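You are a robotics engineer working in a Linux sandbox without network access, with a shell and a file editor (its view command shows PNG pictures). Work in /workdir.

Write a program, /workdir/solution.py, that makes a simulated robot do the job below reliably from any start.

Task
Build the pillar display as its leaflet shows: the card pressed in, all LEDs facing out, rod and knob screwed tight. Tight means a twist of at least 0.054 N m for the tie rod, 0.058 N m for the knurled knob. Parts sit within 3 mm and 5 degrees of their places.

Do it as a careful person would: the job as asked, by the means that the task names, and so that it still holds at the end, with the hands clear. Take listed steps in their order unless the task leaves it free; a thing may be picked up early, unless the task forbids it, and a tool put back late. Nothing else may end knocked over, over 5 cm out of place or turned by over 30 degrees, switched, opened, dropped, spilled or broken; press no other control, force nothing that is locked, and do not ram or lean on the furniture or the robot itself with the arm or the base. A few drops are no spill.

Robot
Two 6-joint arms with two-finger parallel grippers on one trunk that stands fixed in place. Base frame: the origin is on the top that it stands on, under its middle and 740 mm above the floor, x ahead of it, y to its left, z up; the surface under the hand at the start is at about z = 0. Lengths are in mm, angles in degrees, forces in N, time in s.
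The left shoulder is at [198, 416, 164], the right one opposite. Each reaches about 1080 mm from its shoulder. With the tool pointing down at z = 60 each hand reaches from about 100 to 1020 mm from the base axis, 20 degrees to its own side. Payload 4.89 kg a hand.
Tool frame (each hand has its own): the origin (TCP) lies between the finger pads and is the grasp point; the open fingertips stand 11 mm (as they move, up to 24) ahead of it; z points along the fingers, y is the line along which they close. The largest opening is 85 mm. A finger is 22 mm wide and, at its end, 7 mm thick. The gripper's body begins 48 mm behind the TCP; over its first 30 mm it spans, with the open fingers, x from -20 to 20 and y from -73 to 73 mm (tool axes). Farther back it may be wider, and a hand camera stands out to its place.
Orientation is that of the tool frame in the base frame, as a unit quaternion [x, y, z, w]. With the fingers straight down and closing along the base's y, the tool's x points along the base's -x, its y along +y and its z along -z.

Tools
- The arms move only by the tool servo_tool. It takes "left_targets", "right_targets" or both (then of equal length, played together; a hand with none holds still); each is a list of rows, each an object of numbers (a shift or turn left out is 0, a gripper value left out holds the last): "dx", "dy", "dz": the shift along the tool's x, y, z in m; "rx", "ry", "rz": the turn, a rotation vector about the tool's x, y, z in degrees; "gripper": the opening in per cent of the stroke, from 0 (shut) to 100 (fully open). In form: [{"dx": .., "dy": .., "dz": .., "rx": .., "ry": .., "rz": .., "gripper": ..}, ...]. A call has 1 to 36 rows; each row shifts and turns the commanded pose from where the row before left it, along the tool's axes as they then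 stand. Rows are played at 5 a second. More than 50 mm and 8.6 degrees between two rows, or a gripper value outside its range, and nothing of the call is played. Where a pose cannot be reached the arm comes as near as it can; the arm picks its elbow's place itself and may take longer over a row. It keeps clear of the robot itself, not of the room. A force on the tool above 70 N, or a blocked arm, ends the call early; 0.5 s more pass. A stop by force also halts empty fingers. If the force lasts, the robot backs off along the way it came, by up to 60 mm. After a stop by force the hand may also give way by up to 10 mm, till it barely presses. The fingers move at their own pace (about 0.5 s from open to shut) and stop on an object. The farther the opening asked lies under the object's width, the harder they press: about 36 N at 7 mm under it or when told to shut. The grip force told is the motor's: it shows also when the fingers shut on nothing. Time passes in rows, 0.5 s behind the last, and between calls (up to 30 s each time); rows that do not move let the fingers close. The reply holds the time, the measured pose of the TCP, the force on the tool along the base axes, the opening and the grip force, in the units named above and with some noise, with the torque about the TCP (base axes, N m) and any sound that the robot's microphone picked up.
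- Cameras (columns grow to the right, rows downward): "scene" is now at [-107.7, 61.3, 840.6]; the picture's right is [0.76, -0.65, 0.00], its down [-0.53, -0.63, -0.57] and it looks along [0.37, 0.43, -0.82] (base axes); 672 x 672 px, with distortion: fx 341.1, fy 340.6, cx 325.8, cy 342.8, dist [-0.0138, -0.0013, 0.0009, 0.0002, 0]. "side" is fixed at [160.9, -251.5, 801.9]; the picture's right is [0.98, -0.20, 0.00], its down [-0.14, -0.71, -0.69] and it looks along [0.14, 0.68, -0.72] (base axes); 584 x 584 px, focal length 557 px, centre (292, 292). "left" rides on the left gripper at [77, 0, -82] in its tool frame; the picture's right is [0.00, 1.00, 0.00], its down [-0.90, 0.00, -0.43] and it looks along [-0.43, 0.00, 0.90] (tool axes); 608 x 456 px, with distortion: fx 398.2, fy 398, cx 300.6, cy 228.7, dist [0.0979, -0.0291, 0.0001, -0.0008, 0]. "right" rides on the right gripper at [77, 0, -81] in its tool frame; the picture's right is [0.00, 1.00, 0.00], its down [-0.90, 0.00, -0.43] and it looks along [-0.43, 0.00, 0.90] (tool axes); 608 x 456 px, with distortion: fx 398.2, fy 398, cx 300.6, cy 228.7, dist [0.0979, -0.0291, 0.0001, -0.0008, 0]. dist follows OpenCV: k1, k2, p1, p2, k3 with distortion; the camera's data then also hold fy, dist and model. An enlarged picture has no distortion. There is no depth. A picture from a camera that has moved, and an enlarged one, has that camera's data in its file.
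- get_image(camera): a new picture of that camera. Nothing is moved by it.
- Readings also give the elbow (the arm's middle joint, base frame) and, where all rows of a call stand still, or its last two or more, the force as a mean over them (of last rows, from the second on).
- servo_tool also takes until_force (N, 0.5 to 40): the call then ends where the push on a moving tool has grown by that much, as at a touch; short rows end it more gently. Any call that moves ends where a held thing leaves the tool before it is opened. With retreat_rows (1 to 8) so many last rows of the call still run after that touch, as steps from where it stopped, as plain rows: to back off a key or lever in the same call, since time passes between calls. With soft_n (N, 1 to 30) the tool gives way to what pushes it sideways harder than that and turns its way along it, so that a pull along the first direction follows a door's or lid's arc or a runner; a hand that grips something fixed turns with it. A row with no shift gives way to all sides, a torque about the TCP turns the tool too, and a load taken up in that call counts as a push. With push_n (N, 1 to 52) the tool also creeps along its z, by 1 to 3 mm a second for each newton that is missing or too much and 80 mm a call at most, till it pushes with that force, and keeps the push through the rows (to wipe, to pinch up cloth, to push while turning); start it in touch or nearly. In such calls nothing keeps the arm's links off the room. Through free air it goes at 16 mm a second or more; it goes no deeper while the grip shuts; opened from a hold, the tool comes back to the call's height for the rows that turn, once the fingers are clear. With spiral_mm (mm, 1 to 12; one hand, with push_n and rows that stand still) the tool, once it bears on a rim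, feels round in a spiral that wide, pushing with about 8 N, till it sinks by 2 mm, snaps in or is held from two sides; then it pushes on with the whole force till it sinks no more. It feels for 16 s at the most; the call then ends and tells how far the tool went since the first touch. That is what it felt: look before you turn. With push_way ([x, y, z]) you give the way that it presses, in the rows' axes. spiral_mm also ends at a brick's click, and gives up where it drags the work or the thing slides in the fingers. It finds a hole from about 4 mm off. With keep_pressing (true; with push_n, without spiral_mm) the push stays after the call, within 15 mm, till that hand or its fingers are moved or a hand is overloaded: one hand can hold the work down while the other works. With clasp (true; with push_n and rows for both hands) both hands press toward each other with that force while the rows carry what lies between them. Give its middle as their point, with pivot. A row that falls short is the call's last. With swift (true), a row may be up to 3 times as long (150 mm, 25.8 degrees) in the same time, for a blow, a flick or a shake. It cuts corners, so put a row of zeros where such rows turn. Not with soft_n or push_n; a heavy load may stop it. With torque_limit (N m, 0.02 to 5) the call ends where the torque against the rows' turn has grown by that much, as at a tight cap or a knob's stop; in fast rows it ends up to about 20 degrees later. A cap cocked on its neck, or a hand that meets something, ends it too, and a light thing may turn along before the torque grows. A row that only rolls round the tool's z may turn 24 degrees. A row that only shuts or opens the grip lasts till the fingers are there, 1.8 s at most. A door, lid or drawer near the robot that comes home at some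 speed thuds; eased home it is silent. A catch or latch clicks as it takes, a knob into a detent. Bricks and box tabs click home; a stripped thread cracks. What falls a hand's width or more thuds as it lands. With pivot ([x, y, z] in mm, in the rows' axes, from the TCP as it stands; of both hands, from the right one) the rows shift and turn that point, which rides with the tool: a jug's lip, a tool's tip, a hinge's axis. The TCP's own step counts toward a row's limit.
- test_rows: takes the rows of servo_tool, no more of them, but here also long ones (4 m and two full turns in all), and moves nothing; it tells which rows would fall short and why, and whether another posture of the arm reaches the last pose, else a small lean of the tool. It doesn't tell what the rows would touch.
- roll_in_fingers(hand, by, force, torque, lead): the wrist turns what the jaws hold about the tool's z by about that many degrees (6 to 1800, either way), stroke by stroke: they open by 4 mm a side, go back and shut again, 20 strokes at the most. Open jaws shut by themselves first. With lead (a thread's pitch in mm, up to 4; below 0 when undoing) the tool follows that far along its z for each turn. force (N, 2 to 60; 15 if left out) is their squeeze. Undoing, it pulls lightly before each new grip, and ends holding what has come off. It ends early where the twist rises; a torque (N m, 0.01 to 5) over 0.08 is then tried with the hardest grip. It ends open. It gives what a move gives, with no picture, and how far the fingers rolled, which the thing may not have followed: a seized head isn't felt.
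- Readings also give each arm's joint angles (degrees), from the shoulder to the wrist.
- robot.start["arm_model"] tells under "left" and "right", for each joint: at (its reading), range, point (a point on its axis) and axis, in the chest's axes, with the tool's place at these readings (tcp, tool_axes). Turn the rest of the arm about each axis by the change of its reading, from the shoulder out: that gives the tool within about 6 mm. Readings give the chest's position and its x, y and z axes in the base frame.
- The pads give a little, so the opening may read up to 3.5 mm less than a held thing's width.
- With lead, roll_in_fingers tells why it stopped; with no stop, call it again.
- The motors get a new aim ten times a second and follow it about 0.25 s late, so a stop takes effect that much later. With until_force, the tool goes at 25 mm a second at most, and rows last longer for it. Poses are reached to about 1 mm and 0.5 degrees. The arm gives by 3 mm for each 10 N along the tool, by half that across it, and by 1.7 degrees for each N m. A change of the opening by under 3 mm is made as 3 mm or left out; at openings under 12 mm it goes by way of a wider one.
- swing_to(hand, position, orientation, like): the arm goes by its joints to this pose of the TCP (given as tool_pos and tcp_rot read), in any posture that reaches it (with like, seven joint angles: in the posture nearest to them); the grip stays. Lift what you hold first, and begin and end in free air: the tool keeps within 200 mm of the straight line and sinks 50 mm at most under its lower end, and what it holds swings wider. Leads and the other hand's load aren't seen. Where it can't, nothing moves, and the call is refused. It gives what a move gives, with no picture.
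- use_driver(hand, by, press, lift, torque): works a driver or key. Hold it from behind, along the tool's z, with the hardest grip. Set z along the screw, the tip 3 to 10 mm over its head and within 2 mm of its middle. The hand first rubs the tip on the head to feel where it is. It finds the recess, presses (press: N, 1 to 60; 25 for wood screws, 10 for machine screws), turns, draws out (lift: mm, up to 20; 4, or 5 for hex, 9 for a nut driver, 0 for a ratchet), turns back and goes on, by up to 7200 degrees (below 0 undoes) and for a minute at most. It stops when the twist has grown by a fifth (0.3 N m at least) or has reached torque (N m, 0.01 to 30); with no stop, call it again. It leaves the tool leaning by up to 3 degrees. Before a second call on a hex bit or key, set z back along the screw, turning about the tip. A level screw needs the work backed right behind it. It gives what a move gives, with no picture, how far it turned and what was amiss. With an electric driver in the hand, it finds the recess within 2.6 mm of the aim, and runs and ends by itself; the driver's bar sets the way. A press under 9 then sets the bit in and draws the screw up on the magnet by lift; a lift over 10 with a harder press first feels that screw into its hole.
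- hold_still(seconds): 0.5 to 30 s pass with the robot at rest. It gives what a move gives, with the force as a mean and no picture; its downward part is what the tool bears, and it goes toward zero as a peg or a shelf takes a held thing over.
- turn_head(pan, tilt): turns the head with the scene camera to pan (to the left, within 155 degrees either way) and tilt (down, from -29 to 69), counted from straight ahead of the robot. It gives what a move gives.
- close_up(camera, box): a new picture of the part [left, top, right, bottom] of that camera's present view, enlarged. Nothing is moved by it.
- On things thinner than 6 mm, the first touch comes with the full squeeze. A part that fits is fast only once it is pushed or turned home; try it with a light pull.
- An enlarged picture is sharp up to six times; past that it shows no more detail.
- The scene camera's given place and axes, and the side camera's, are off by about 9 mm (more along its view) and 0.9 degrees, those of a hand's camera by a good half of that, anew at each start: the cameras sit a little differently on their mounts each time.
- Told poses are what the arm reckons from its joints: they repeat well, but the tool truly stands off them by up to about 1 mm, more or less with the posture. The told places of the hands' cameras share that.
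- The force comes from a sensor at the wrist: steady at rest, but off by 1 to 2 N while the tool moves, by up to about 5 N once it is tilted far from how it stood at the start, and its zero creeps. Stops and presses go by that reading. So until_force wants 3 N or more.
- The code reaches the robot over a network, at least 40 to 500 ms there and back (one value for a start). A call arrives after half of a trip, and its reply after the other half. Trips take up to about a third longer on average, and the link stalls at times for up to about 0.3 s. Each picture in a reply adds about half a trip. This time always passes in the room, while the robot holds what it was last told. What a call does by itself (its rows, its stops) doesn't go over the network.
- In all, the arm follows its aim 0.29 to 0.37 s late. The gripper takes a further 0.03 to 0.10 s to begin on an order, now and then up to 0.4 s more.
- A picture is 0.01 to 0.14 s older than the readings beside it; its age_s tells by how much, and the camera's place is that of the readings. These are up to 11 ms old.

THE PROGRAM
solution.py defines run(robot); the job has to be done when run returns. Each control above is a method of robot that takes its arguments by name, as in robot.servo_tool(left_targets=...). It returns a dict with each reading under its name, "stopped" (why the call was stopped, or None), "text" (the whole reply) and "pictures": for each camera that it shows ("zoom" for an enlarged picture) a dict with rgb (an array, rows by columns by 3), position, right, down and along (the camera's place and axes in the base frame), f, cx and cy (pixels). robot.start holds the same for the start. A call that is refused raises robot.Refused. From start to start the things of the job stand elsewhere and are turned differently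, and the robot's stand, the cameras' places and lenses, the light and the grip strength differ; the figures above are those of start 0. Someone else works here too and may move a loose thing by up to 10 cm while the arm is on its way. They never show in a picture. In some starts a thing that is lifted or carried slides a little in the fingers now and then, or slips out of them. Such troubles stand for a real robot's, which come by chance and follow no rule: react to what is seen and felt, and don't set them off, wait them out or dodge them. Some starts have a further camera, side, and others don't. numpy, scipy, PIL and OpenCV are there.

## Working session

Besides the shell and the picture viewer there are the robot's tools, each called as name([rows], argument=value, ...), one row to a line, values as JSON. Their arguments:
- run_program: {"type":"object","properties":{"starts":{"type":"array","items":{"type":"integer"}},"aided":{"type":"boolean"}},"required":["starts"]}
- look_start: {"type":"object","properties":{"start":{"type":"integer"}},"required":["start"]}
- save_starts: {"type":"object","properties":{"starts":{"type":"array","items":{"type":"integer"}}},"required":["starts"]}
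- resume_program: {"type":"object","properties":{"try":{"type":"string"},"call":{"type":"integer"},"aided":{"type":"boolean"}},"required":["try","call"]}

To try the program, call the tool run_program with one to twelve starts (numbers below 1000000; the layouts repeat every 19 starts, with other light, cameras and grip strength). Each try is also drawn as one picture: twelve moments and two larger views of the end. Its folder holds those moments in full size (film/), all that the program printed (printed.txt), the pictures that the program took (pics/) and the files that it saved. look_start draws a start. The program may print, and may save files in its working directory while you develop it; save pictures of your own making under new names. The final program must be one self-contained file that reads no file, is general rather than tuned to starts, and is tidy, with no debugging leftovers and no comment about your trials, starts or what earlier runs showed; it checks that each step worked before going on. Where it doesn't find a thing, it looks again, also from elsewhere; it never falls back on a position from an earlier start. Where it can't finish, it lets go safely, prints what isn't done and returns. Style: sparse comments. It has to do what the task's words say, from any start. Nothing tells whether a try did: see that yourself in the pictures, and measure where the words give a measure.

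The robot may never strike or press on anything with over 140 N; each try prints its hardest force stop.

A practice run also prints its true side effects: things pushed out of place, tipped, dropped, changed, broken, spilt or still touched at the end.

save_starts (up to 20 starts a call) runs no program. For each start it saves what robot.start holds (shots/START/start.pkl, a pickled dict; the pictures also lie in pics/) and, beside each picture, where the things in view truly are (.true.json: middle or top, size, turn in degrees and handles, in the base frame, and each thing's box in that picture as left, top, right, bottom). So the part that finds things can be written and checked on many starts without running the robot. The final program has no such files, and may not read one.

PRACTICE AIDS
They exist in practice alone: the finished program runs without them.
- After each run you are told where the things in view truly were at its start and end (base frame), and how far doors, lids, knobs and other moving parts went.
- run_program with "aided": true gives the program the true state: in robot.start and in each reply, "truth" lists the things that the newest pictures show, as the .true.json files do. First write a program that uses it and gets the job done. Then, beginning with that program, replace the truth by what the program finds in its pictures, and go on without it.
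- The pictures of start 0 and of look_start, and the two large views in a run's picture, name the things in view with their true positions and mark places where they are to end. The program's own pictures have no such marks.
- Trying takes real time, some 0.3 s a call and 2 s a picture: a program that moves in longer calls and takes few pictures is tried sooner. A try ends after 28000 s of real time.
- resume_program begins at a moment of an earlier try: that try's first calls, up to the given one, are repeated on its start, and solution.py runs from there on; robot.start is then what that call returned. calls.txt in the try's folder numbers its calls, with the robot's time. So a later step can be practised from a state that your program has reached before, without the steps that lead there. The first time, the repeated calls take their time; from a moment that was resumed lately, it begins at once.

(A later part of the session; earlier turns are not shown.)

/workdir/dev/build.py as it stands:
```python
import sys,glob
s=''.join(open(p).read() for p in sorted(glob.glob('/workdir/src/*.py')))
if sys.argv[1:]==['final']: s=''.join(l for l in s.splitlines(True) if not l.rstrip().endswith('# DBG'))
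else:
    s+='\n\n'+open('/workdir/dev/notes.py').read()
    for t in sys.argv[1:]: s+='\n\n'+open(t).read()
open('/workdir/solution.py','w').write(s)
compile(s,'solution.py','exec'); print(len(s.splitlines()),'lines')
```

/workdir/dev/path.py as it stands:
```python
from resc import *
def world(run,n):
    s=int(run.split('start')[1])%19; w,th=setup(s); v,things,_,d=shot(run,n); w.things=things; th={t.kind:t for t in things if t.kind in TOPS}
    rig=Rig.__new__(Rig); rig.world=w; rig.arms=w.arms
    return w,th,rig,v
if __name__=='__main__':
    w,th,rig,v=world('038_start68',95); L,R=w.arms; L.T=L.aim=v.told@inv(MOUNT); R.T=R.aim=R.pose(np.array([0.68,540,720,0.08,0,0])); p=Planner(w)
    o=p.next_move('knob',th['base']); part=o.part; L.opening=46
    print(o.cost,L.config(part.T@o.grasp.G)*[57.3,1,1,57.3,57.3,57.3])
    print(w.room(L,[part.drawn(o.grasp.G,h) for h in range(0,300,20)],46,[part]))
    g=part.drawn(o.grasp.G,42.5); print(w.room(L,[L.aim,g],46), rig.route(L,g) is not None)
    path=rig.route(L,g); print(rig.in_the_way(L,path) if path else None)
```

```bash
cd /workdir; cat src/d_view.py src/e_find.py
```

```text
# ---------------------------------------------------------------- pictures

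MOUNT = shift(76.85, 0, -81.6) @ turn(y=-25.4) @ turn(z=90)
HAND_FOCAL, HAND_CENTRE, HAND_SIZE = 398.0, np.array([300.6, 228.7]), np.array([608.0, 456.0])


class View:
    """An undistorted picture with the pose of its camera, and the boxes and balls of the robot that hide things."""

    def __init__(self, rgb, f, centre, told, arm=None, screens=(), balls=np.zeros((0, 4))):
        self.rgb, self.f, self.centre, self.told = np.asarray(rgb, np.uint8), f, np.array(centre), told
        self.arm, self.screens, self.balls = arm, list(screens), balls

    @property
    @lru_cache(8)
    def smooth(self):
        return cv2.GaussianBlur(np.float32(self.rgb), (0, 0), 0.8)

    @lru_cache(12)
    def tensor(self, blur):
        image = cv2.GaussianBlur(np.log(np.float32(self.rgb) + 15), (0, 0), blur)
        gx, gy = (cv2.Sobel(image, cv2.CV_32F, *d) * blur / 4 for d in ((1, 0), (0, 1)))
        return np.stack([(gx * gx).sum(2), 2 * (gx * gy).sum(2), (gy * gy).sum(2)], -1)

    @property
    def T(self):
        return self.told if self.arm is None else self.told @ self.arm.eye

    def pixels(self, points):
        """The pixels of points given in the camera's frame."""
        return points[..., :2] / np.maximum(points[..., 2:], 1) * self.f + self.centre

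    def project(self, points):
        return self.pixels(apply(inv(self.T), points))

    def rays(self, uv):
        return np.concatenate([(uv - self.centre) / self.f, np.ones_like(uv[..., :1])], -1) @ self.T[:3, :3].T

    def inside(self, uv, margin=3):
        return ((uv >= margin) & (uv < np.array(self.rgb.shape[1::-1]) - 1 - margin)).all(-1)

    def visible(self, points, screens):
        """Which points are in the picture and not hidden by the boxes."""
        eye, seen = self.T[:3, 3], self.inside(self.project(points), 5)
        rays, centres = (points - eye) / norm(points - eye)[:, None], self.balls[:, :3] - eye
        along = np.clip(rays @ centres.T, 0, norm(points - eye)[:, None])
        seen &= (norm(rays[:, None] * along[..., None] - centres) > self.balls[:, 3]).all(1)
        for T, boxes in screens + self.screens:
            p, e = apply(inv(T), points), apply(inv(T), eye)
            ray = (e - p) / norm(e - p)[:, None] + 1e-9
            a, b = ((boxes[:, None, 0] + 0.35 - p) / ray), ((boxes[:, None, 1] - 0.35 - p) / ray)
            enter, leave = np.minimum(a, b).max(-1), np.maximum(a, b).min(-1)
            seen &= ~((enter < leave) & (leave > 0) & (enter < norm(e - p))).any(0)
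        return seen

    def sample(self, image, uv):
        uv = np.asarray(uv, np.float32)
        grid = uv.reshape(len(uv), -1, 2)
        values = np.concatenate([cv2.remap(image, part[..., 0], part[..., 1], cv2.INTER_LINEAR)
                                 for part in np.array_split(grid, len(grid) // 30000 + 1)])
        return values.reshape(uv.shape[:-1] + image.shape[2:])

    def strength(self, uv, normals, blur):
        """How clearly an edge with these normals shows at the pixels, from 0 to 1."""
        xx, xy, yy = np.moveaxis(self.sample(self.tensor(round(4 * blur) / 4), uv), -1, 0)
        nx, ny = np.moveaxis(normals, -1, 0)
        across = np.sqrt(np.maximum(xx * nx * nx + xy * nx * ny + yy * ny * ny, 0))
        return across / (across + 2 * np.sqrt(np.maximum(xx + yy - across ** 2, 0)) + 0.08)

    def colour(self, points):
        return self.sample(self.smooth, self.project(points)) + 4


def edges_of(thing, eye):
    """A thing's edges in its own frame, with the outlines of its round pieces as seen from eye."""
    edges = list(thing.shape.edges)
    e = apply(inv(thing.T), eye)
    bearing, distance = math.atan2(e[1], e[0]), max(math.hypot(e[0], e[1]), 1e-6)
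    for r, foot, top in thing.shape.rounds:
        half = math.acos(min(r / distance, 1))
        for z in (foot, top):
            facing = (e[2] > top) if z == top else (e[2] < foot)
            span = math.pi if facing else half
            angles = bearing + np.linspace(-span, span, 13 if facing else 7)
            rim = np.c_[r * np.cos(angles), r * np.sin(angles), np.full(len(angles), z)]
            edges += list(np.stack([rim[:-1], rim[1:]], 1)) if span > 0.1 else []
        for a in (bearing - half, bearing + half) if half > 0.1 else ():
            edges.append([(r * math.cos(a), r * math.sin(a), z) for z in (foot, top)])
    return np.array(edges, float).reshape(-1, 2, 3)


class Match:
    """Lays the edges of some things, moved together about a frame, over those in a picture.

    With along, only the edges that run that way are used.
    """

    def __init__(self, view, things, frame, others=(), along=None):
        self.view, self.things, self.frame = view, things, frame
        self.x = np.zeros(6)
        points, tangents, owners = [], [], []
        for k, thing in enumerate(things):
            edges = apply(thing.T, edges_of(thing, view.T[:3, 3]))
            lengths = norm(np.diff(view.project(edges), axis=1)[:, 0])
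            for (a, b), length in zip(edges, lengths):
                count = min(int(1.1 * math.sqrt(max(length - 2, 0))), 30)
                points += [a + (b - a) * (i + 0.75) / (count + 0.5) for i in range(count)]
                tangents += [(b - a) / norm(b - a)] * count
                owners += [k] * count
        points, tangents = np.reshape(points, (-1, 3)), np.reshape(tangents, (-1, 3))
        screens = [(t.T, t.shape.screens) for t in things] + [(t.T, t.shape.boxes + [[-1.5], [1.5]]) for t in others]
        seen = view.visible(points, screens)
        if along is not None:
            seen &= np.abs(tangents @ along) > 0.7
        self.owners = np.array(owners, int)[seen]
        self.points = apply(inv(frame), points[seen])
        self.tangents = tangents[seen] @ frame[:3, :3]
        self.fits = np.zeros(len(self.points), bool)
        self.scale = view.f / np.median(norm(points - view.T[:3, 3])) if len(points) else 1.0

    @property
    def T(self):
        return self.frame @ twist(self.x)

    @property
    def change(self):
        """The motion, in the base frame, that takes the things to where they were seen."""
        return self.T @ inv(self.frame)

    def pixels(self, x, points=None):
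        return self.view.project(apply(self.frame @ twist(x), self.points if points is None else points))

    def normals(self):
        t = self.pixels(self.x, self.points + 0.1 * self.tangents) - self.pixels(self.x)
        return t[:, ::-1] * (-1, 1) / np.maximum(norm(t), 1e-9)[:, None]

    def search(self, reach, step=1.2):
        """Tries every twist within reach, on a grid that moves the edges by step at a time."""
        if len(self.points) < 5:
            return self
        grid, moves, uv = [], [], self.pixels(self.x)
        step = max(step * self.scale, 1.5)
        for axis in np.nonzero(reach)[0]:
            moves.append(self.pixels(self.x + np.eye(6)[axis]) - uv)
            count = min(math.ceil(reach[axis] * np.percentile(norm(moves[-1]), 80) / step), 14)
            grid.append(np.linspace(-reach[axis], reach[axis], 2 * count + 1))
        grid = np.array(list(itertools.product(*grid)))
        pick = slice(None, None, len(uv) // 250 + 1)
        tried = uv[pick] + np.einsum('ga,anj->gnj', grid, np.array(moves)[:, pick])
        score = self.view.strength(tried, self.normals()[pick], step / 2).mean(1)
        score *= 1 - 0.04 * ((grid / np.abs(grid).max(0)) ** 2).sum(1)
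        self.x[np.nonzero(reach)[0]] += grid[score.argmax()]
        return self

    def find_edges(self, reach):
        """For each point, the best edge across it within reach (pixels)."""
        uv, n = self.pixels(self.x), self.normals()
        across, along = np.arange(-math.ceil(reach) - 1.5, math.ceil(reach) + 1.6, 0.5), np.arange(-2, 3)
        grid = uv[:, None, None] + n[:, None, None] * across[:, None, None] \
            + (n[:, ::-1] * (1, -1))[:, None, None] * along[:, None]
        profile = self.view.sample(self.view.smooth, grid).mean(2)
        slope = norm(profile[:, 3:] - profile[:, :-3]) / 1.5
        across = (across[3:] + across[:-3])[1:-1] / 2
        middle = slope[:, 1:-1]
        peaks = (middle >= slope[:, :-2]) & (middle > slope[:, 2:]) & (middle > 1.8)
        score = peaks * middle * np.exp(-0.5 * (across / (0.7 * reach)) ** 2)
        k, rows = score.argmax(1), np.arange(len(uv))
        a, b, c = slope[rows, k], slope[rows, k + 1], slope[rows, k + 2]
        self.targets = uv + n * (across[k] + 0.25 * np.clip((a - c) / (a - 2 * b + c - 1e-9), -1, 1))[:, None]
        self.across, self.found = n, (score.max(1) > 0) & self.view.inside(uv, 4)

    def errors(self, uv):
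        return ((uv - self.targets) * self.across).sum(1)

    def refine(self, sigma, reaches=(1.8, 1.0, 0.6)):
        refine([self], sigma, reaches)
        return self

    def support(self, thing=None):
        """The share of the visible edge that the picture bears out."""
        fits = self.fits if thing is None else self.fits[self.owners == self.things.index(thing)]
        return fits.sum() / (len(fits) + 4)

    def weaker_support(self):
        """The same for the edges along x or those along y, whichever fit worse."""
        return min((self.fits[along].sum() + 3) / (along.sum() + 6) for along in np.abs(self.tangents.T[:2]) > 0.7)


def refine(matches, sigma, reaches=(1.8, 1.0, 0.6)):
    """Least squares over the twist that the matches share; sigma is how far each of its parts is thought to be off."""
    matches, sigma = [m for m in matches if len(m.points) >= 5], np.array(sigma, float)
    free = np.eye(6)[sigma > 0]
    for reach, least in zip(reaches, np.linspace(3, 1.5, len(reaches))):
        spans = [max(reach * m.scale, least) for m in matches]
        for m, span in zip(matches, spans):
            m.find_edges(span)

        def residuals(v):
            e = np.concatenate([4 * m.errors(m.pixels(v @ free))[m.found] / span for m, span in zip(matches, spans)])
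            return np.r_[np.sign(e) * np.sqrt(np.log1p(e ** 2) / 3), v / sigma[sigma > 0]]
        if matches and len(free):
            x = least_squares(residuals, free @ matches[0].x, method='lm').x @ free
            for m in matches:
                m.x = x.copy()
    for m in matches:
        m.fits = m.found & (np.abs(m.errors(m.pixels(m.x))) < max(0.8, m.things[0].shape.rough * m.scale))


# ---------------------------------------------------------------- finding things on the table

CELL = 2.5
SURE = {'base': 0.7, 'holder': 0.6, 'rack': 0.42, 'cap': 0.65, 'knob': 0.75}  # the score of a plain find
# The height of a thing's top, its half sizes, its colour, and the turns that have to be told apart.
TOPS = {'base': (34, 65, 65, 'dark', (0, 90, 180, 270)), 'holder': (28, 80, 55, 'light', (0, 180)),
        'rack': (28, 50, 105, 'light', (0, 180)), 'cap': (12, 49.5, 49.5, 'red', (0,)), 'knob': (17, 14, 14, 'dark', (0,))}


def ramp(value, low, high):
    return np.clip((value - low) / (high - low), 0, 1)


@lru_cache(8)
def colours(view):
    """How far each pixel is the teal mat, or something of another colour that stands on it."""
    r, g, b = np.log(cv2.GaussianBlur(np.float32(view.rgb), (0, 0), 0.9) + 4).transpose(2, 0, 1)
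    warm, blue = r - g, b - g
    teal = (warm < -0.22) & (np.abs(blue + 0.03) < 0.13)
    warm, blue = (c - (np.median(c[teal]) if teal.mean() > 0.02 else d) for c, d in ((warm, -0.35), (blue, 0)))
    mat = (1 - ramp(warm, 0.1, 0.24)) * (1 - ramp(np.abs(blue), 0.09, 0.18)) * ramp(warm, -0.5, -0.3)
    sums = cv2.resize(np.dstack([mat * g, mat]), None, fx=0.125, fy=0.125, interpolation=cv2.INTER_AREA)
    sums = cv2.resize(cv2.GaussianBlur(sums, (0, 0), 5) + 1e-3 * sums.mean((0, 1)), g.shape[::-1])
    bright = g - sums[..., 0] / (sums[..., 1] + 1e-9)
    red = ramp(warm, 0.65, 0.95)
    grey = (1 - mat) * (1 - red) * ramp(warm, 0, 0.15)
    found = {'mat': mat, 'red': red, 'dark': grey * ramp(bright, 0, -0.25), 'light': grey * ramp(bright, -0.3, -0.05),
             'blue': ramp(blue, 0.12, 0.3), 'green': ramp(blue, -0.1, -0.25) * ramp(warm, 0.4, 0.25),
             'brass': ramp(blue, -0.3, -0.5) * ramp(warm, 0.25, 0.4)}
    found['grey'] = grey * (1 - found['green']) * (1 - found['blue']) * (1 - found['brass'])
    return {name: np.float32(image) for name, image in found.items()}


class Plan:
    """A picture redrawn as seen from above, true for what lies at height z."""

    def __init__(self, view, z, region, cell=CELL):
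        xs, ys = (np.arange(low, high, cell) for low, high in region)
        self.points = np.stack(np.broadcast_arrays(xs[None], ys[:, None], float(z)), -1)
        self.view, self.uv, self.cell = view, view.project(self.points), cell
        self.valid = view.inside(self.uv, 1)

    def __getitem__(self, colour):
        return self.view.sample(colours(self.view)[colour], self.uv)

    def mean(self, image, hx, hy, yaw, inner, outer):
        """The mean, about each cell, over the band between two distances from a turned rectangle."""
        reach = math.ceil((math.hypot(hx, hy) + outer) / self.cell)
        x, y = np.meshgrid(*[np.arange(-reach, reach + 1) * self.cell] * 2)
        c, s = math.cos(math.radians(yaw or 0)), math.sin(math.radians(yaw or 0))
        d = np.hypot(x, y) - hx if yaw is None else np.maximum(np.abs(c * x + s * y) - hx, np.abs(c * y - s * x) - hy)
        band = ramp(d - inner, -self.cell / 2, self.cell / 2) * ramp(outer - d, -self.cell / 2, self.cell / 2)
        return cv2.filter2D(image, -1, band / band.sum(), borderType=cv2.BORDER_CONSTANT)

    def peaks(self, scores, yaws, count, apart):
        best, which = np.max(scores, 0), np.argmax(scores, 0)
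        for _ in range(count):
            k = np.unravel_index(best.argmax(), best.shape)
            yield float(best[k]), flat(*self.points[k][:2], yaws[which[k]] or 0)
            best = np.where(norm(self.points - self.points[k]) < apart, -1, best)


def detect(view, thing, riders, region):
    """Places at which the picture may show a thing that stands on the table, as (score, pose)."""
    z, hx, hy, colour, _ = TOPS[thing.kind]
    plan = Plan(view, z, region)
    if not plan.valid.any():
        return []
    own, mat, kind = plan[colour], plan['mat'], thing.kind
    filled = (1 - mat) * plan.valid
    if kind == 'knob':
        yaws = [None]
        scores = [plan.mean(own, hx, hy, None, -20, -2) * plan.mean(mat, hx, hy, None, 7, 16)]
    else:
        yaws = range(0, 90 if hx == hy else 180, 4)
        ring = mat if kind != 'base' else (1 - own) * plan.valid
        scores = [(plan.mean(0.6 * own + 0.4 * filled, hx, hy, a, -20, -1) + plan.mean(ring, hx, hy, a, 1, 10) - 1)
                  * np.sqrt(np.abs(plan.mean(own, hx, hy, a, -200, 0))) for a in yaws]
    found = [(score, *orient(view, thing, riders, T)) for score, T in plan.peaks(scores, yaws, 5, hx) if score > 0.12]
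    return [(math.sqrt(score * support) / SURE[kind], T) for score, support, T in found]


def orient(view, thing, riders, T, reach=7.0):
    """Fits a thing near T, turned each way that its outline allows; gives the best (support, pose)."""
    kept, found, turning = thing.local, [], thing.kind != 'knob'
    for a in TOPS[thing.kind][4]:
        thing.local = T @ turn(z=a)
        match = Match(view, [thing] + riders, thing.local).search((reach, reach, 0, 0, 0, 0.6 * reach * turning))
        match.refine((8, 8, 6 * turning, 0, 0, 5 * turning))
        thing.local = level(match.T)
        support = match.support()
        if thing.kind == 'rack' and riders:
            support = max(support + 0.5 * np.clip(greenness(view, riders), -0.1, 0.1), 0)
            support *= 0.3 + 0.7 * ramp(min(match.support(module) for module in riders), 0.1, 0.35)
        found.append((support * likeness(view, thing, riders), thing.local))
        note('orient', thing.kind, a, f'{match.support():.2f} {found[-1][0]:.2f}') if reach < 5 else 0  # DBG
    thing.local = kept
    return max(found, key=lambda f: f[0])


def level(T):
    return flat(T[0, 3], T[1, 3], yaw_of(T))


def greenness(view, modules):
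    """How much greener the modules' top edges are at the back than at the LEDs; below zero if they face the other way."""
    sides = [np.concatenate([apply(m.T, [(x, y, 119.5) for x in range(-20, 21, 4)]) for m in modules]) for y in (3.5, -4)]
    seen = view.visible(sides[0], []) & view.visible(sides[1], [])
    back, front = (np.log(view.colour(points)) @ (-0.5, 1, -0.5) for points in sides)
    return float(np.median((back - front)[seen])) if seen.any() else 0.0


def tint(view, part, screens=()):
    """How far the card shows blue, or the rod brass, where it should be, from 0 to 1; None if it is hidden."""
    sign, points = 1, [(x, 0, z) for x in (-17, 17) for z in range(28, 58, 4)] + [(x, 0, 56) for x in range(-15, 16, 5)]
    if part.kind == 'rod':
        sign, points = -1, [(0, 0, z) for z in range(30, 120, 6)]
    points = apply(part.T, points)
    points = points[view.visible(points, list(screens))]
    if len(points) > 3:
        return ramp(np.percentile(np.log(view.colour(points)) @ (0, -sign, sign), 70), 0.14, 0.3)


def likeness(view, thing, riders):
    """Whether the marks that tell a thing's kind and its front are where they should be, from 0 to 1."""
    def screens(but=None):
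        return [(t.T, t.shape.screens) for t in [thing] + riders if t is not but]

    def seen(things, points):
        points = np.concatenate([apply(t.T, points) for t in things])
        return points[view.visible(points, screens())]
    if thing.kind == 'holder':
        tints = [tint(view, t, screens(t)) for t in riders if t.kind != 'post']
        return 0.4 + 0.6 * np.mean([0.5 if t is None else t for t in tints] or [1])
    if thing.kind == 'base':
        slot = seen([thing], lattice(range(-18, 19, 4), (13.5, 20.5), (42,)))
        top = seen([thing], lattice((-55, -20, 20, 55), (-55, -20, 55), (34,)))
        if min(len(slot), len(top)) < 3:
            return 0.8
        return 0.3 + 0.7 * ramp(np.median(np.log(view.colour(slot))) - np.median(np.log(view.colour(top))), 0.05, 0.3)
    if thing.kind == 'rack' and riders:
        faces = seen(riders, lattice((-22, 0, 22), (-6.5, 6.5), (40, 60, 80, 100, 112)))
        own = np.maximum(colours(view)['dark'], colours(view)['green'])
        return 0.3 + 0.7 * ramp(view.sample(own, view.project(faces)).mean(), 0.15, 0.4) if len(faces) else 0.8
    return 1.0


def table_ends(views):
    """The far, left and right ends of the mat, which reaches at least as far as the arms' feet."""
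    region = ((-100, 1300), (-1800, 1800))
    plans = [Plan(v, 0, region, 10) for v in views]
    mat = np.max([cv2.erode((p['mat'] > 0.6).astype(np.uint8), np.ones((3, 3))) for p in plans], 0)
    count, labels, stats, _ = cv2.connectedComponentsWithStats(mat)
    large = np.isin(labels, [k for k in range(1, count) if stats[k, cv2.CC_STAT_AREA] > 150])
    x, y = plans[0].points[large][:, :2].T
    return np.percentile(x, 99.7) + 10, max(np.percentile(y, 99.8) + 10, 500), min(np.percentile(y, 0.2) - 10, -500)


def bare_mat(views, region, cell=5):
    """A plan of the table, with where any of the views shows the mat and where something light."""
    plans = [Plan(v, 0, region, cell) for v in views]
    doubts = [np.ones((1 + 2 * round(25 / cell) * (v.arm is None),) * 2) for v in views]
    mat = np.max([cv2.erode(p['mat'], doubt) for p, doubt in zip(plans, doubts)], 0)
    return plans[0], mat, np.max([p['light'] for p in plans], 0)


def find_leaflet(views, things, region):
    """The middle of the leaflet's front edge, with x pointing to its back; None if it is not seen."""
    plan, mat, light = bare_mat(views, region)
    for thing in things:
        mat[box_distances(plan.points, thing.T, thing.shape.boxes) < 8] = 1
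    paper, yaws, scores = (0.4 + 0.6 * light) * (1 - mat), range(-16, 17, 2), []
    for yaw in yaws:
        def mean(image, x, y, hx, hy):
            offset = apply(turn(z=yaw), (x, y, 0))[:2] / plan.cell
            return cv2.warpAffine(plan.mean(image, hx, hy, yaw, -200, 0), np.c_[np.eye(2), -offset], image.shape[::-1])
        scores.append(mean(paper, 20, 0, 20, 210) + mean(paper, 80, 0, 40, 210) + mean(mat, -15, 0, 15, 210)
                      + 0.25 * (mean(mat, 15, 230, 15, 20) + mean(mat, 15, -230, 15, 20)))
    score, T = next(plan.peaks(scores, yaws, 1, 0))
    return T if score > 1.8 else None
```

```bash
cd /workdir; sed -n 1,331p src/ee_stray.py
```

```text
# ---------------------------------------------------------------- finding a part that has fallen

# Long edges by which a part is hooked onto a line in space.
GUIDES = {
    'card': [((20, 0, 7), (20, 0, 59)), ((-20, 0, 59), (20, 0, 59))],
    'rod': [((r, 0, 7), (r, 0, 123)) for r in (3, 7, 12)],
    'post': [((7.5, y, 2), (7.5, y, 139)) for y in (7.5, 2.1)],
    'module': [((x, y, z), (x, y, 120 - z)) for x, y, z in ((29.4, -6.5, 0), (33, 0, 1.3), (24.5, 6.5, 2))]
    + [((-29.4, -6.5, 120), (29.4, -6.5, 120)), ((-24.5, 6.5, 118), (24.5, 6.5, 118))],
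    'cap': [((49.5, -49.5, z), (49.5, 49.5, z)) for z in (0, 12)],
}
# Colours on a part: where they are, and on which face along y (0 for any).
MARKS = {
    'card': [('blue', lattice((-16.5, 16.5), (0,), (14, 35, 55)), 0), ('blue', lattice((0,), (0,), (18, 27)), 0),
             ('brass', lattice((-8, 8), (0,), (3.5,)), 0), ('light', lattice((-7, 7), (0,), (43,)), 0)],
    'rod': [('brass', lattice((0,), (0,), range(12, 120, 15)), 0), ('grey', lattice((0,), (0,), range(132, 155, 5)), 0)],
    'post': [],
    'module': [('green', lattice((-20, 0, 20), (6.5,), (6, 33, 60, 87, 114)), 1),
               ('grey', lattice((-24, 0, 24), (-6.5,), (6, 33, 60, 87, 114)), -1)],
    'cap': [('red', lattice((-42, 0, 42), (-42, 42), (6,)), 0)],
    'knob': [],
}
# The things that may show each colour.
WEARERS = {'grey': tuple(SHAPES), 'red': ('cap', 'rod'), 'blue': ('card',), 'green': ('module',), 'brass': ('card', 'rod')}


def placed(poses, points):
    return np.einsum('nij,kj->nki', poses[:, :3, :3], points) + poses[:, None, :3, 3]


def segments(view):
    """The straight edges in a picture, each as the rays to its two ends."""
    r, g, b = np.log(np.float32(view.rgb) + 15).transpose(2, 0, 1)
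    images = (33 * (r + g + b) - 290, 128 + 110 * (r - g), 128 + 110 * (b - g))
    found = [cv2.createLineSegmentDetector().detect(np.clip(image, 0, 255).astype(np.uint8))[0] for image in images]
    uv = np.concatenate([f.reshape(-1, 2, 2) for f in found if f is not None] or [np.zeros((0, 2, 2))])
    return view.rays(uv[norm(uv[:, 1] - uv[:, 0]) > 16])


def frame_on(a, b):
    """A frame midway between two points, with z along them."""
    T, z = shift(*(a + b) / 2), unit(b - a)
    x = unit(np.cross(z, (0.13, 0.57, 0.81)))
    T[:3, :3] = np.c_[x, np.cross(z, x), z]
    return T


def hooked(kind, line):
    """Poses of a part that lay one of its long edges along the line."""
    rolls, poses = np.array([turn(z=a) for a in range(0, 360, 5 if kind in ('card', 'module', 'cap') else 20)]), []
    for guide in np.array(GUIDES[kind], float):
        spare = (norm(guide[1] - guide[0]) - norm(line[1] - line[0])) / 2
        for ends, along in itertools.product((line, line[::-1]), (0,) if spare < 3 else (-spare, spare)):
            poses += [frame_on(*ends) @ shift(z=along) @ rolls @ inv(frame_on(*guide))] if spare > -6 else []
    return np.concatenate(poses or [np.zeros((0, 4, 4))])


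def covered(view, solids, margin=0.0):
    """The pixels that the boxes of some solids cover."""
    mask = np.zeros(view.rgb.shape[:2], np.uint8)
    for T, boxes in solids:
        for b in boxes + [[-margin], [margin]]:
            uv = np.clip(view.project(apply(T, lattice(*b.T))), -9000, 9000)
            cv2.fillConvexPoly(mask, cv2.convexHull(uv.astype(np.int32)), 1)
    return mask > 0


def oddness(view, things, screens):
    """How far each pixel has a colour that neither the mat nor anything known in that direction has."""
    odd = sum(colours(view)[colour] * ~covered(view, [t.solid for t in things if t.kind in kinds], 3)
              for colour, kinds in WEARERS.items())
    rows, columns = (np.linspace(6, n - 8, n // 8) for n in odd.shape)
    rays, eye = view.rays(lattice(rows, columns, (0,))[:, 1::-1]), view.T[:3, 3]
    clear = view.visible(eye - rays * eye[2] / np.minimum(rays[:, 2:], -0.1), screens).reshape(len(rows), -1)
    return np.minimum(odd, 1) * cv2.resize(cv2.erode(np.float32(clear), np.ones((3, 3))), odd.shape[::-1])


def odd_dark(view, things):
    """How dark each pixel is, leaving out what is known to be dark."""
    dark = colours(view)['dark']
    known = np.zeros(dark.shape, bool)
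    for thing in sorted(things, key=lambda t: t.corners()[:, 2].max()):
        known[covered(view, [(thing.T, thing.shape.bounds[None])])] = thing.kind in ('base', 'module', 'post')
    return dark * ~known


def without_leds(view, point):
    """The view with the bright dots of a module near the point wiped out."""
    size = 2 * round(0.9 * view.f / norm(view.T[:3, 3] - point)) + 1
    rgb = cv2.morphologyEx(view.rgb, cv2.MORPH_OPEN, np.ones((size, size)))
    return View(rgb, view.f, view.centre, view.told, view.arm, view.screens, view.balls)


def hole_shows(views, T):
    """Above 0 if the knob's end at the origin of T shows the black of its thread, below 0 if it is seen to be plain."""
    points, total = apply(T, [(0, 0, 0)] + [a for a, _ in circle(7.5, 0, n=8)]), 0.0
    for view in views:
        facing = unit(view.T[:3, 3] - T[:3, 3]) @ -T[:3, 2]
        if facing > 0.1 and view.visible(points, []).all():
            middle, *ring = np.log(view.colour(points).mean(1))
            total += facing * np.clip(np.median(ring) - middle - 0.25, -0.25, 0.25)
    return total


def thread_shows(views, T, screens):
    """How plainly the long thread of the rod at pose T stands out from what is on both sides of it."""
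    points, total = apply(T, lattice((0,), (0,), range(135, 155, 2))), 0.0
    for view in views:
        aside = 5.5 * unit(np.cross(T[:3, 2], points[0] - view.T[:3, 3]))
        middle, left, right = (np.log(view.colour(points + side * aside)) for side in (0, 1, -1))
        contrast = np.minimum(norm(middle - left), norm(middle - right))
        total += (np.minimum(contrast, 0.3) * view.visible(points, screens)).mean()
    return total


class Hunt:
    """The search for a part round a place, in pictures from several sides."""

    def __init__(self, views, part, place, things, screens):
        self.part, self.kind, self.shape, self.place, self.things = part, part.kind, part.shape, place, things
        self.views = [without_leds(view, (*place, 10)) for view in views] if part.kind == 'module' else views
        self.odd = [odd_dark(v, things) if part.kind == 'knob' else oddness(v, things, screens) for v in self.views]
        self.screens = [(t.T, t.shape.screens) for t in things]

    def distances(self, points):
        return np.min([box_distances(points, *t.solid) for t in self.things], 0)

    def edge_strength(self, points, tangents, blur):
        """How clearly edges through the points show, on the whole, in the views that take them in."""
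        total = count = 0
        for view in self.views:
            uv = view.project(points)
            normals = unit(view.project(points + tangents) - uv)[..., ::-1] * (-1, 1)
            total, count = total + view.strength(uv, normals, blur) * view.inside(uv), count + view.inside(uv)
        return (total / (count + 0.5)).mean(-1)

    def lines(self):
        """Straight edges in space, each from a pair of pictures, that are short enough to be the part's."""
        rays, lines = [segments(view) for view in self.views], []
        for i, j in itertools.combinations(range(len(rays)), 2):
            a, b = self.views[i].T[:3, 3], self.views[j].T[:3, 3]
            planes = [unit(np.cross(rays[k][:, 0], rays[k][:, 1])) for k in (i, j)]
            p, q = np.nonzero(np.abs(planes[0] @ planes[1].T) < 0.98)
            ends = np.concatenate([
                eye + r * (((other - eye) @ n.T)[:, None] / (np.einsum('nkj,nj->nk', r, n) + 1e-12))[..., None]
                for eye, other, r, n in ((a, b, rays[i][p], planes[1][q]), (b, a, rays[j][q], planes[0][p]))], 1)
            along = np.einsum('nkj,nj->nk', ends, unit(ends[:, 1] - ends[:, 0]))
            shared = np.minimum(along[:, 1], along[:, 2:].max(1)) - np.maximum(along[:, 0], along[:, 2:].min(1))
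            ends, length = np.take_along_axis(ends, along.argsort(1)[:, [0, 3], None], 1), np.ptp(along, axis=1)
            lines.append(ends[(shared > 0.5 * length) & (length > 25) & (length < np.ptp(self.shape.bounds, axis=0).max() + 8)
                              & (ends[..., 2].min(1) > -5) & (ends[..., 2].max(1) < 230)
                              & (norm(ends.mean(1)[:, :2] - self.place) < 330)])
        return np.concatenate(lines)

    def odd_lines(self, count=50):
        """The clearest lines that belong to none of the things."""
        lines, chosen = self.lines(), []
        if not len(lines):
            return []
        points = lines[:, :1] + np.linspace(0.05, 0.95, 10)[:, None] * (lines[:, 1:] - lines[:, :1])
        score = self.edge_strength(points, unit(lines[:, 1:] - lines[:, :1]), 1.25)
        score *= np.sqrt(norm(lines[:, 1] - lines[:, 0])) * (self.distances(points) > 1.5).mean(1) ** 2
        for view, odd in zip(self.views, self.odd):
            own = np.max([colours(view)[mark[0]] for mark in MARKS[self.kind]] or [odd * 0 + 1], 0) * (0.6 + 0.4 * odd)
            uv = view.project(points)
            score *= 0.5 + 0.5 * np.where(view.inside(uv), view.sample(cv2.dilate(own, np.ones((7, 7))), uv), 0.6).mean(1)
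        while len(chosen) < count and score.any():
            chosen.append(lines[score.argmax()])
            score[np.minimum(norm(lines - chosen[-1]).max(1), norm(lines - chosen[-1][::-1]).max(1)) < 4] = 0
        return chosen

    def knob_outline(self, poses, margin):
        """For each pose, how well the knob's outline parts dark from what is not, from 0 to 1."""
        radius, half = 13.6, 8.5
        axis, middle = poses[:, None, :3, 2], placed(poses, [(0, 0, half)])
        angles, total, count = np.radians(np.arange(0, 360, 20)), 0, 0
        for view, dark in zip(self.views, self.odd):
            out = unit(np.cross(unit(middle - view.T[:3, 3]), np.c_[np.cos(angles), np.sin(angles)] @ view.T[:3, :2].T))
            along = (out * axis).sum(-1, keepdims=True)
            rim = middle + half * np.tanh(4 * along) * axis + radius * unit(out - along * axis)
            inner, outer, core = (view.sample(dark, view.project(points))
                                  for points in (rim - margin * out, rim + margin * out, (rim + middle) / 2))
            seen = view.visible(middle[:, 0], self.screens)
            total, count = total + seen * np.maximum(inner - outer, 0).mean(1) * core.mean(1), count + seen
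        return total / (count + 0.5)

    def knob_poses(self, count=5):
        """Likely poses of the knob, standing or lying, on the table and on top of the things."""
        def poses_at(spots, yaws):
            ways = [np.eye(4)] + [flat(0, 0, a, 13.6) @ turn(y=90) @ shift(z=-8.5) for a in yaws]
            poses = np.repeat(np.array(ways)[None], len(spots), 0)
            poses[..., :3, 3] += spots[:, None]
            return poses.reshape(-1, 4, 4)
        spots = lattice(*[np.arange(c - 300, c + 300, 4) for c in self.place], (0,))
        for thing in self.things:
            for low, high in thing.shape.boxes:
                over = (np.abs(apply(inv(thing.T), spots) - (low + high) / 2) < (high - low) / 2)[:, :2].all(1)
                spots = np.r_[spots, spots[over] * (1, 1, 0) * (spots[over, 2:] == 0) + (thing.T[2, 3] + high[2]) * UP]
        dark = sum(view.sample(odd, view.project(spots + 10 * UP)) for view, odd in zip(self.views, self.odd))
        spots, found = spots[dark > 1.3], []
        if len(spots):
            score = self.knob_outline(poses_at(spots, (0, 60, 120)), 3.5).reshape(len(spots), -1).max(1)
            while len(found) < count and score.any():
                spot = spots[score.argmax()]
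                poses = poses_at(spot + lattice(range(-5, 6), range(-5, 6), (0,)), range(0, 180, 15))
                found.append(poses[self.knob_outline(poses, 1.5).argmax()])
                score[norm(spots - spot) < 12] = 0
        return found

    def colour_score(self, poses, screens=None):
        """How far the part at each pose shows its colours where the screens don't hide it, from 0 to 1."""
        total, count = np.full(len(poses), 0.5 if MARKS[self.kind] else 1), np.ones(len(poses))
        for view, (colour, points, face) in itertools.product(self.views, MARKS[self.kind]):
            points = placed(poses, points)
            uv = view.project(points)
            facing = face * (unit(view.T[:3, 3] - poses[:, :3, 3]) * poses[:, :3, 1]).sum(1) >= 0.3 * abs(face)
            seen = view.inside(uv) & facing[:, None]
            if screens:
                seen &= view.visible(points.reshape(-1, 3), screens).reshape(seen.shape)
            total, count = total + (view.sample(colours(view)[colour], uv) * seen).sum(1), count + seen.sum(1)
        return total / count

    def outline_score(self, T):
        """How far the part's outline at a pose holds something odd and no mat, with nothing odd round it."""
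        sums = np.zeros((2, 3))
        for view, odd in zip(self.views, self.odd):
            band = covered(view, [(T, self.shape.boxes)], 5) & ~covered(view, [(T, self.shape.boxes)], 1.5)
            found = [(mask.sum() + 20, odd[mask].sum(), colours(view)['mat'][mask].sum())
                     for mask in (covered(view, [(T, self.shape.screens)]), band)]
            sums += np.array(found) * (norm(view.T[:3, 3] - T[:3, 3]) / view.f) ** 2
        (within, mat), (around, _) = sums[:, 1:] / sums[:, :1]
        mirrors = self.kind == 'post'
        return (0.5 + 0.5 * ramp(within, 0.02, 0.1 if mirrors else 0.2)) * ((1 - around) * (1 if mirrors else 1 - mat)) ** 1.5

    def resting(self, poses):
        """Which poses are borne by the table or a thing, and sunk into neither."""
        low, high = self.shape.bounds
        good = placed(poses, np.concatenate([lattice(*b.T) for b in self.shape.screens]))[..., 2].min(1) > -5
        core = placed(poses[good], lattice((0,), (0,), np.linspace(0.3, 0.7, 3) * high[2]))
        skin = placed(poses[good], lattice(*np.linspace(low, high, 3).T))
        good[good] = (self.distances(core).max(1) > 0) & (np.minimum(self.distances(skin), skin[..., 2]).min(1) < 7)
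        return good

    def likely_poses(self, count=24):
        """Poses that lay the part's edges along odd lines, the likeliest first."""
        poses = np.concatenate([hooked(self.kind, line) for line in self.odd_lines()] + [np.zeros((0, 4, 4))])
        poses, chosen = poses[self.resting(poses)], []
        if not len(poses):
            return []
        score = self.colour_score(poses)
        poses, score = poses[score >= 0.6 * score.max()], score[score >= 0.6 * score.max()]
        edges = [(a, b, round(norm(b - a) / 14 + 0.3)) for a, b in self.shape.edges]
        spots = np.array([(a + (b - a) * (k + 0.5) / n, unit(b - a)) for a, b, n in edges for k in range(n)])
        if len(spots):
            score *= np.concatenate([
                self.edge_strength(placed(some, spots[:, 0]), placed(some, spots[:, 1]) - some[:, None, :3, 3], 1.5)
                for some in np.array_split(poses, len(poses) // 2000 + 1)])
        marks = placed(poses, lattice((0,), (self.shape.bounds[1, 1] * (self.kind == 'module'),), (0, self.shape.height)))
        while len(chosen) < count and score.any():
            chosen.append(poses[score.argmax()])
            score[norm(marks - marks[score.argmax()]).max(1) < 6] = 0
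        return chosen

    def fitted(self, T, sigma, stages):
        """Fits the part near pose T to all the views; gives how well it shows, from 0 to 1, and the pose."""
        ghost = Thing(self.kind, T)
        for reaches in stages:
            middle = ghost.T @ shift(z=self.shape.height / 2)
            matches = [Match(v, [ghost], middle if sigma[2] else shift(*middle[:3, 3]), self.things) for v in self.views]
            refine(matches, sigma, reaches)
            ghost.local = max(matches, key=lambda m: len(m.points)).change @ ghost.T
        T, support = ghost.T, sum(m.fits.sum() for m in matches) / (sum(len(m.fits) for m in matches) + 30)
        if self.kind == 'rod':
            T = max((T, T @ shift(z=130.1) @ turn(y=180)), key=lambda way: thread_shows(self.views, way, self.screens))
        if self.kind == 'knob':
            score = 0.85 * self.knob_outline(T[None], 1.5)[0] + 0.3 * support
            T = max((T, T @ end_for_end(ghost)), key=lambda way: hole_shows(self.views, way))
        else:
            score = support * (0.4 + 0.6 * self.colour_score(T[None], self.screens)[0]) * self.outline_score(T)
        return score * self.resting(T[None])[0], T

    def settle(self, T, rough=True):
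        """The best fit near pose T; a part that seems to lie nearly flat on the table most likely lies quite flat."""
        stages = ((4, 3, 2), (1.8, 1.0, 0.6))
        if self.kind == 'knob':
            return self.fitted(T, (1, 1, 1, 1, 1, 0), stages[1:])
        score, T = self.fitted(T, (4, 4, 4, 4, 4, 0 if self.shape.rounds else 8), stages[not rough:])
        laid = laid_flat(self.part, T)
        if misfit(Thing(self.kind, T), laid) < 6:
            flat_score, laid = self.fitted(laid, (3, 3, 0, 0, 0, 3), stages[not rough:])
            if flat_score > 0.8 * score:
                return max(score, flat_score), laid
        return score, T

    def candidates(self, seeds):
        """The poses in which the views may show the part, as (score, pose), the best first."""
        poses = list(seeds) + (self.knob_poses() if self.kind == 'knob' else self.likely_poses())
        return sorted(map(self.settle, poses), key=lambda f: -f[0])


def steps_explained(match, module, grid):
    """For each twist, how well the corners of a module seen edge-on account for the steps along its three layers."""
    view, score = match.view, 0
    rows = np.arange(3, len(view.rgb) - 3, 0.5)
    for (low, high), weight in zip(module.shape.boxes, (0.2, 0.1, 0.1)):
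        def corners(depth, twists):
            points = lattice((low[0], high[0]), (low[1] + depth * (high - low)[1],), (high[2], low[2]))
            return np.array([match.pixels(x + match.x, apply(inv(match.frame) @ module.T, points)) for x in twists])
        at = corners(0.5, np.r_[grid, np.zeros((1, 6))])[..., 1]
        first, last = at.min(1, keepdims=True), at.max(1, keepdims=True)
        shown = (at == first) | (at == last) | (True, False, True, False)
        lines = [corners(depth, [0])[0][shown[-1]] for depth in (0.3, 0.5, 0.7)]
        uv = np.array([np.c_[np.interp(rows, *line[line[:, 1].argsort()].T[::-1]), rows] for line in lines])
        colour = np.log(view.sample(view.smooth, uv).mean(0) + 15)
        step = np.pad(ramp(norm(colour[8:] - colour[:-8]), 0.1, 0.6), 4)
        near = np.interp(at, rows, cv2.dilate(step[None], np.ones((1, 21)))[0], 0, 0)
        plain = (rows > first) & (rows < last) & ((np.abs(rows - at[..., None]) > 12) | ~shown[..., None]).all(1)
        score += weight * ((near * shown).sum(1) - 1.3 * (plain * step).max(1))
    return score[:-1]


def pad_frame(arm):
    """An upright frame between the pads, with y along the line on which they close."""
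    frame = arm.T @ shift(z=PAD)
    frame[:3, 0] = unit(np.cross(frame[:3, 1], UP))
    frame[:3, 2] = np.cross(frame[:3, 0], frame[:3, 1])
    return frame
```

```bash
cd /workdir; grep -n '.\{121,\}' src/*.py | grep -v "# DBG" | cut -c1-190; python3 dev/build.py final; cat dev/dead.py | head -30; python3 dev/dead.py; python3 dev/build.py
```

```text
src/a_shapes.py:182:        self.views, self.sunk = [], 0  # for a part that went astray: the pictures that show it, and how deep it may stick
src/c_plan.py:279:                options += [Option(c + g.cost + 4 * (not arm.calibrated), handle, arm, g, None, shift(*offset) @ handle.T)
src/e_find.py:9:        'rack': (28, 50, 105, 'light', (0, 180)), 'cap': (12, 49.5, 49.5, 'red', (0,)), 'knob': (17, 14, 14, 'dark', (0,))}
src/e_find.py:108:    """How much greener the modules' top edges are at the back than at the LEDs; below zero if they face the other way."""
src/e_find.py:109:    sides = [np.concatenate([apply(m.T, [(x, y, 119.5) for x in range(-20, 21, 4)]) for m in modules]) for y in (3.5, -4)]
src/ee_stray.py:18:    'rod': [('brass', lattice((0,), (0,), range(12, 120, 15)), 0), ('grey', lattice((0,), (0,), range(132, 155, 5)), 0)],
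src/ee_stray.py:26:WEARERS = {'grey': tuple(SHAPES), 'red': ('cap', 'rod'), 'blue': ('card',), 'green': ('module',), 'brass': ('card', 'rod')}
src/ee_stray.py:152:            lines.append(ends[(shared > 0.5 * length) & (length > 25) & (length < np.ptp(self.shape.bounds, axis=0).max() + 8)
src/ee_stray.py:168:            score *= 0.5 + 0.5 * np.where(view.inside(uv), view.sample(cv2.dilate(own, np.ones((7, 7))), uv), 0.6).mean(1)
src/ee_stray.py:235:        return (0.5 + 0.5 * ramp(within, 0.02, 0.1 if mirrors else 0.2)) * ((1 - around) * (1 if mirrors else 1 - mat)) ** 1.5
src/ee_stray.py:260:        marks = placed(poses, lattice((0,), (self.shape.bounds[1, 1] * (self.kind == 'module'),), (0, self.shape.height)))
src/ee_stray.py:271:            matches = [Match(v, [ghost], middle if sigma[2] else shift(*middle[:3, 3]), self.things) for v in self.views]
src/f_rig.py:150:                 [shift(*f * o) @ T for f in np.arange(0, 1, 0.125)] + [shift(*o, h) @ T for h in rise]) for o in offsets)
src/f_rig.py:195:        nodes = centres + self.dice.normal(size=(60, *centres.shape)) * scale * np.geomspace(0.05, 1.5, 60)[:, None, None]
src/g_sight.py:220:                       for back in (0, 50, 110) for more in (0, 25, -25) for lean in (0, -18, 14) for side in (0, 18, -18)]
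src/g_sight.py:221:                      for roll, tilt, distance in ((-110, 5, 250), (-55, 20, 420), (0, 0, 240), (55, 20, 420), (110, 5, 250))]
src/h_job.py:144:            part, self.sight.free_spots(part, part.shape.height / 2), lambda: planner.rescue(part, self.base, spots[:4]),
src/h_job.py:404:        seat = min((self.base.T @ S for S in self.planner.open_seats(part, self.base)[1]), key=lambda S: misfit(part, S))
2736 lines
from path import *
def fake(rig):
    def move(arm,poses,*a,**k):
        poses=np.array(poses).reshape(-1,4,4)
        if rig.in_the_way(arm,poses): print('   (in the way in move)')
        arm.T=arm.aim=poses[-1]; print('  move',arm.name,len(poses),arm.config(arm.T)*[57.3,1,1,57.3,57.3,57.3]); return True
    rig.move=move
if __name__=='__main__':
    w,th,rig,v=world('038_start58',121); L,R=w.arms; fake(rig)
    E=[eval(l) for l in open('/workdir/runs/038_start58/errs.txt')]
    L.T=L.aim=L.pose(np.array([e for e in E if e[0]=='left'][-1][-1])); R.T=R.aim=v.told@inv(MOUNT); R.opening=33
    p=Planner(w); o=p.next_move('post',th['base']); print(o.arm.name,o.part.T[:3,3],np.degrees(w.swing(L)),np.degrees(w.swing(R)))
    g=o.part.drawn(o.grasp.G,60); print(L.config(L.T)*[57.3,1,1,57.3,57.3,57.3],R.config(R.T)*[57.3,1,1,57.3,57.3,57.3],R.config(g)*[57.3,1,1,57.3,57.3,57.3])
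    print('gaps',rig.arm_gap(R,[R.T],[L.T]),rig.arm_gap(R,[g],[L.T]),rig.arm_gap(R,rig.route(R,g),[L.T]))
    t0=time.time()
    try: rig.travel(R,g); print('ok')
    except NoWay as e: print(e)
    print(time.time()-t0)
right [175. 255.   3.] [-112.   12.] [-180.  180.]
[-20. 540. 640.  -0.   0.  -0.] [ 55. 623. 468.   1.   8.  95.] [ 69. 676. 438.   0.  -0.  44.]
gaps [53.] [14.] [10.]
  move left 10 [-30. 420. 860. -57.   0.  -0.]
  move right 12 [ 69. 676. 438.   0.  -0.  44.]
2828 linesTraceback (most recent call last):
  File "/workdir/dev/dead.py", line 16, in <module>
    try: rig.travel(R,g); print('ok')
         ~~~~~~~~~~^^^^^
  File "src", line 1840, in travel
  File "src", line 1672, in force
AttributeError: 'Rig' object has no attribute 'reply'
```

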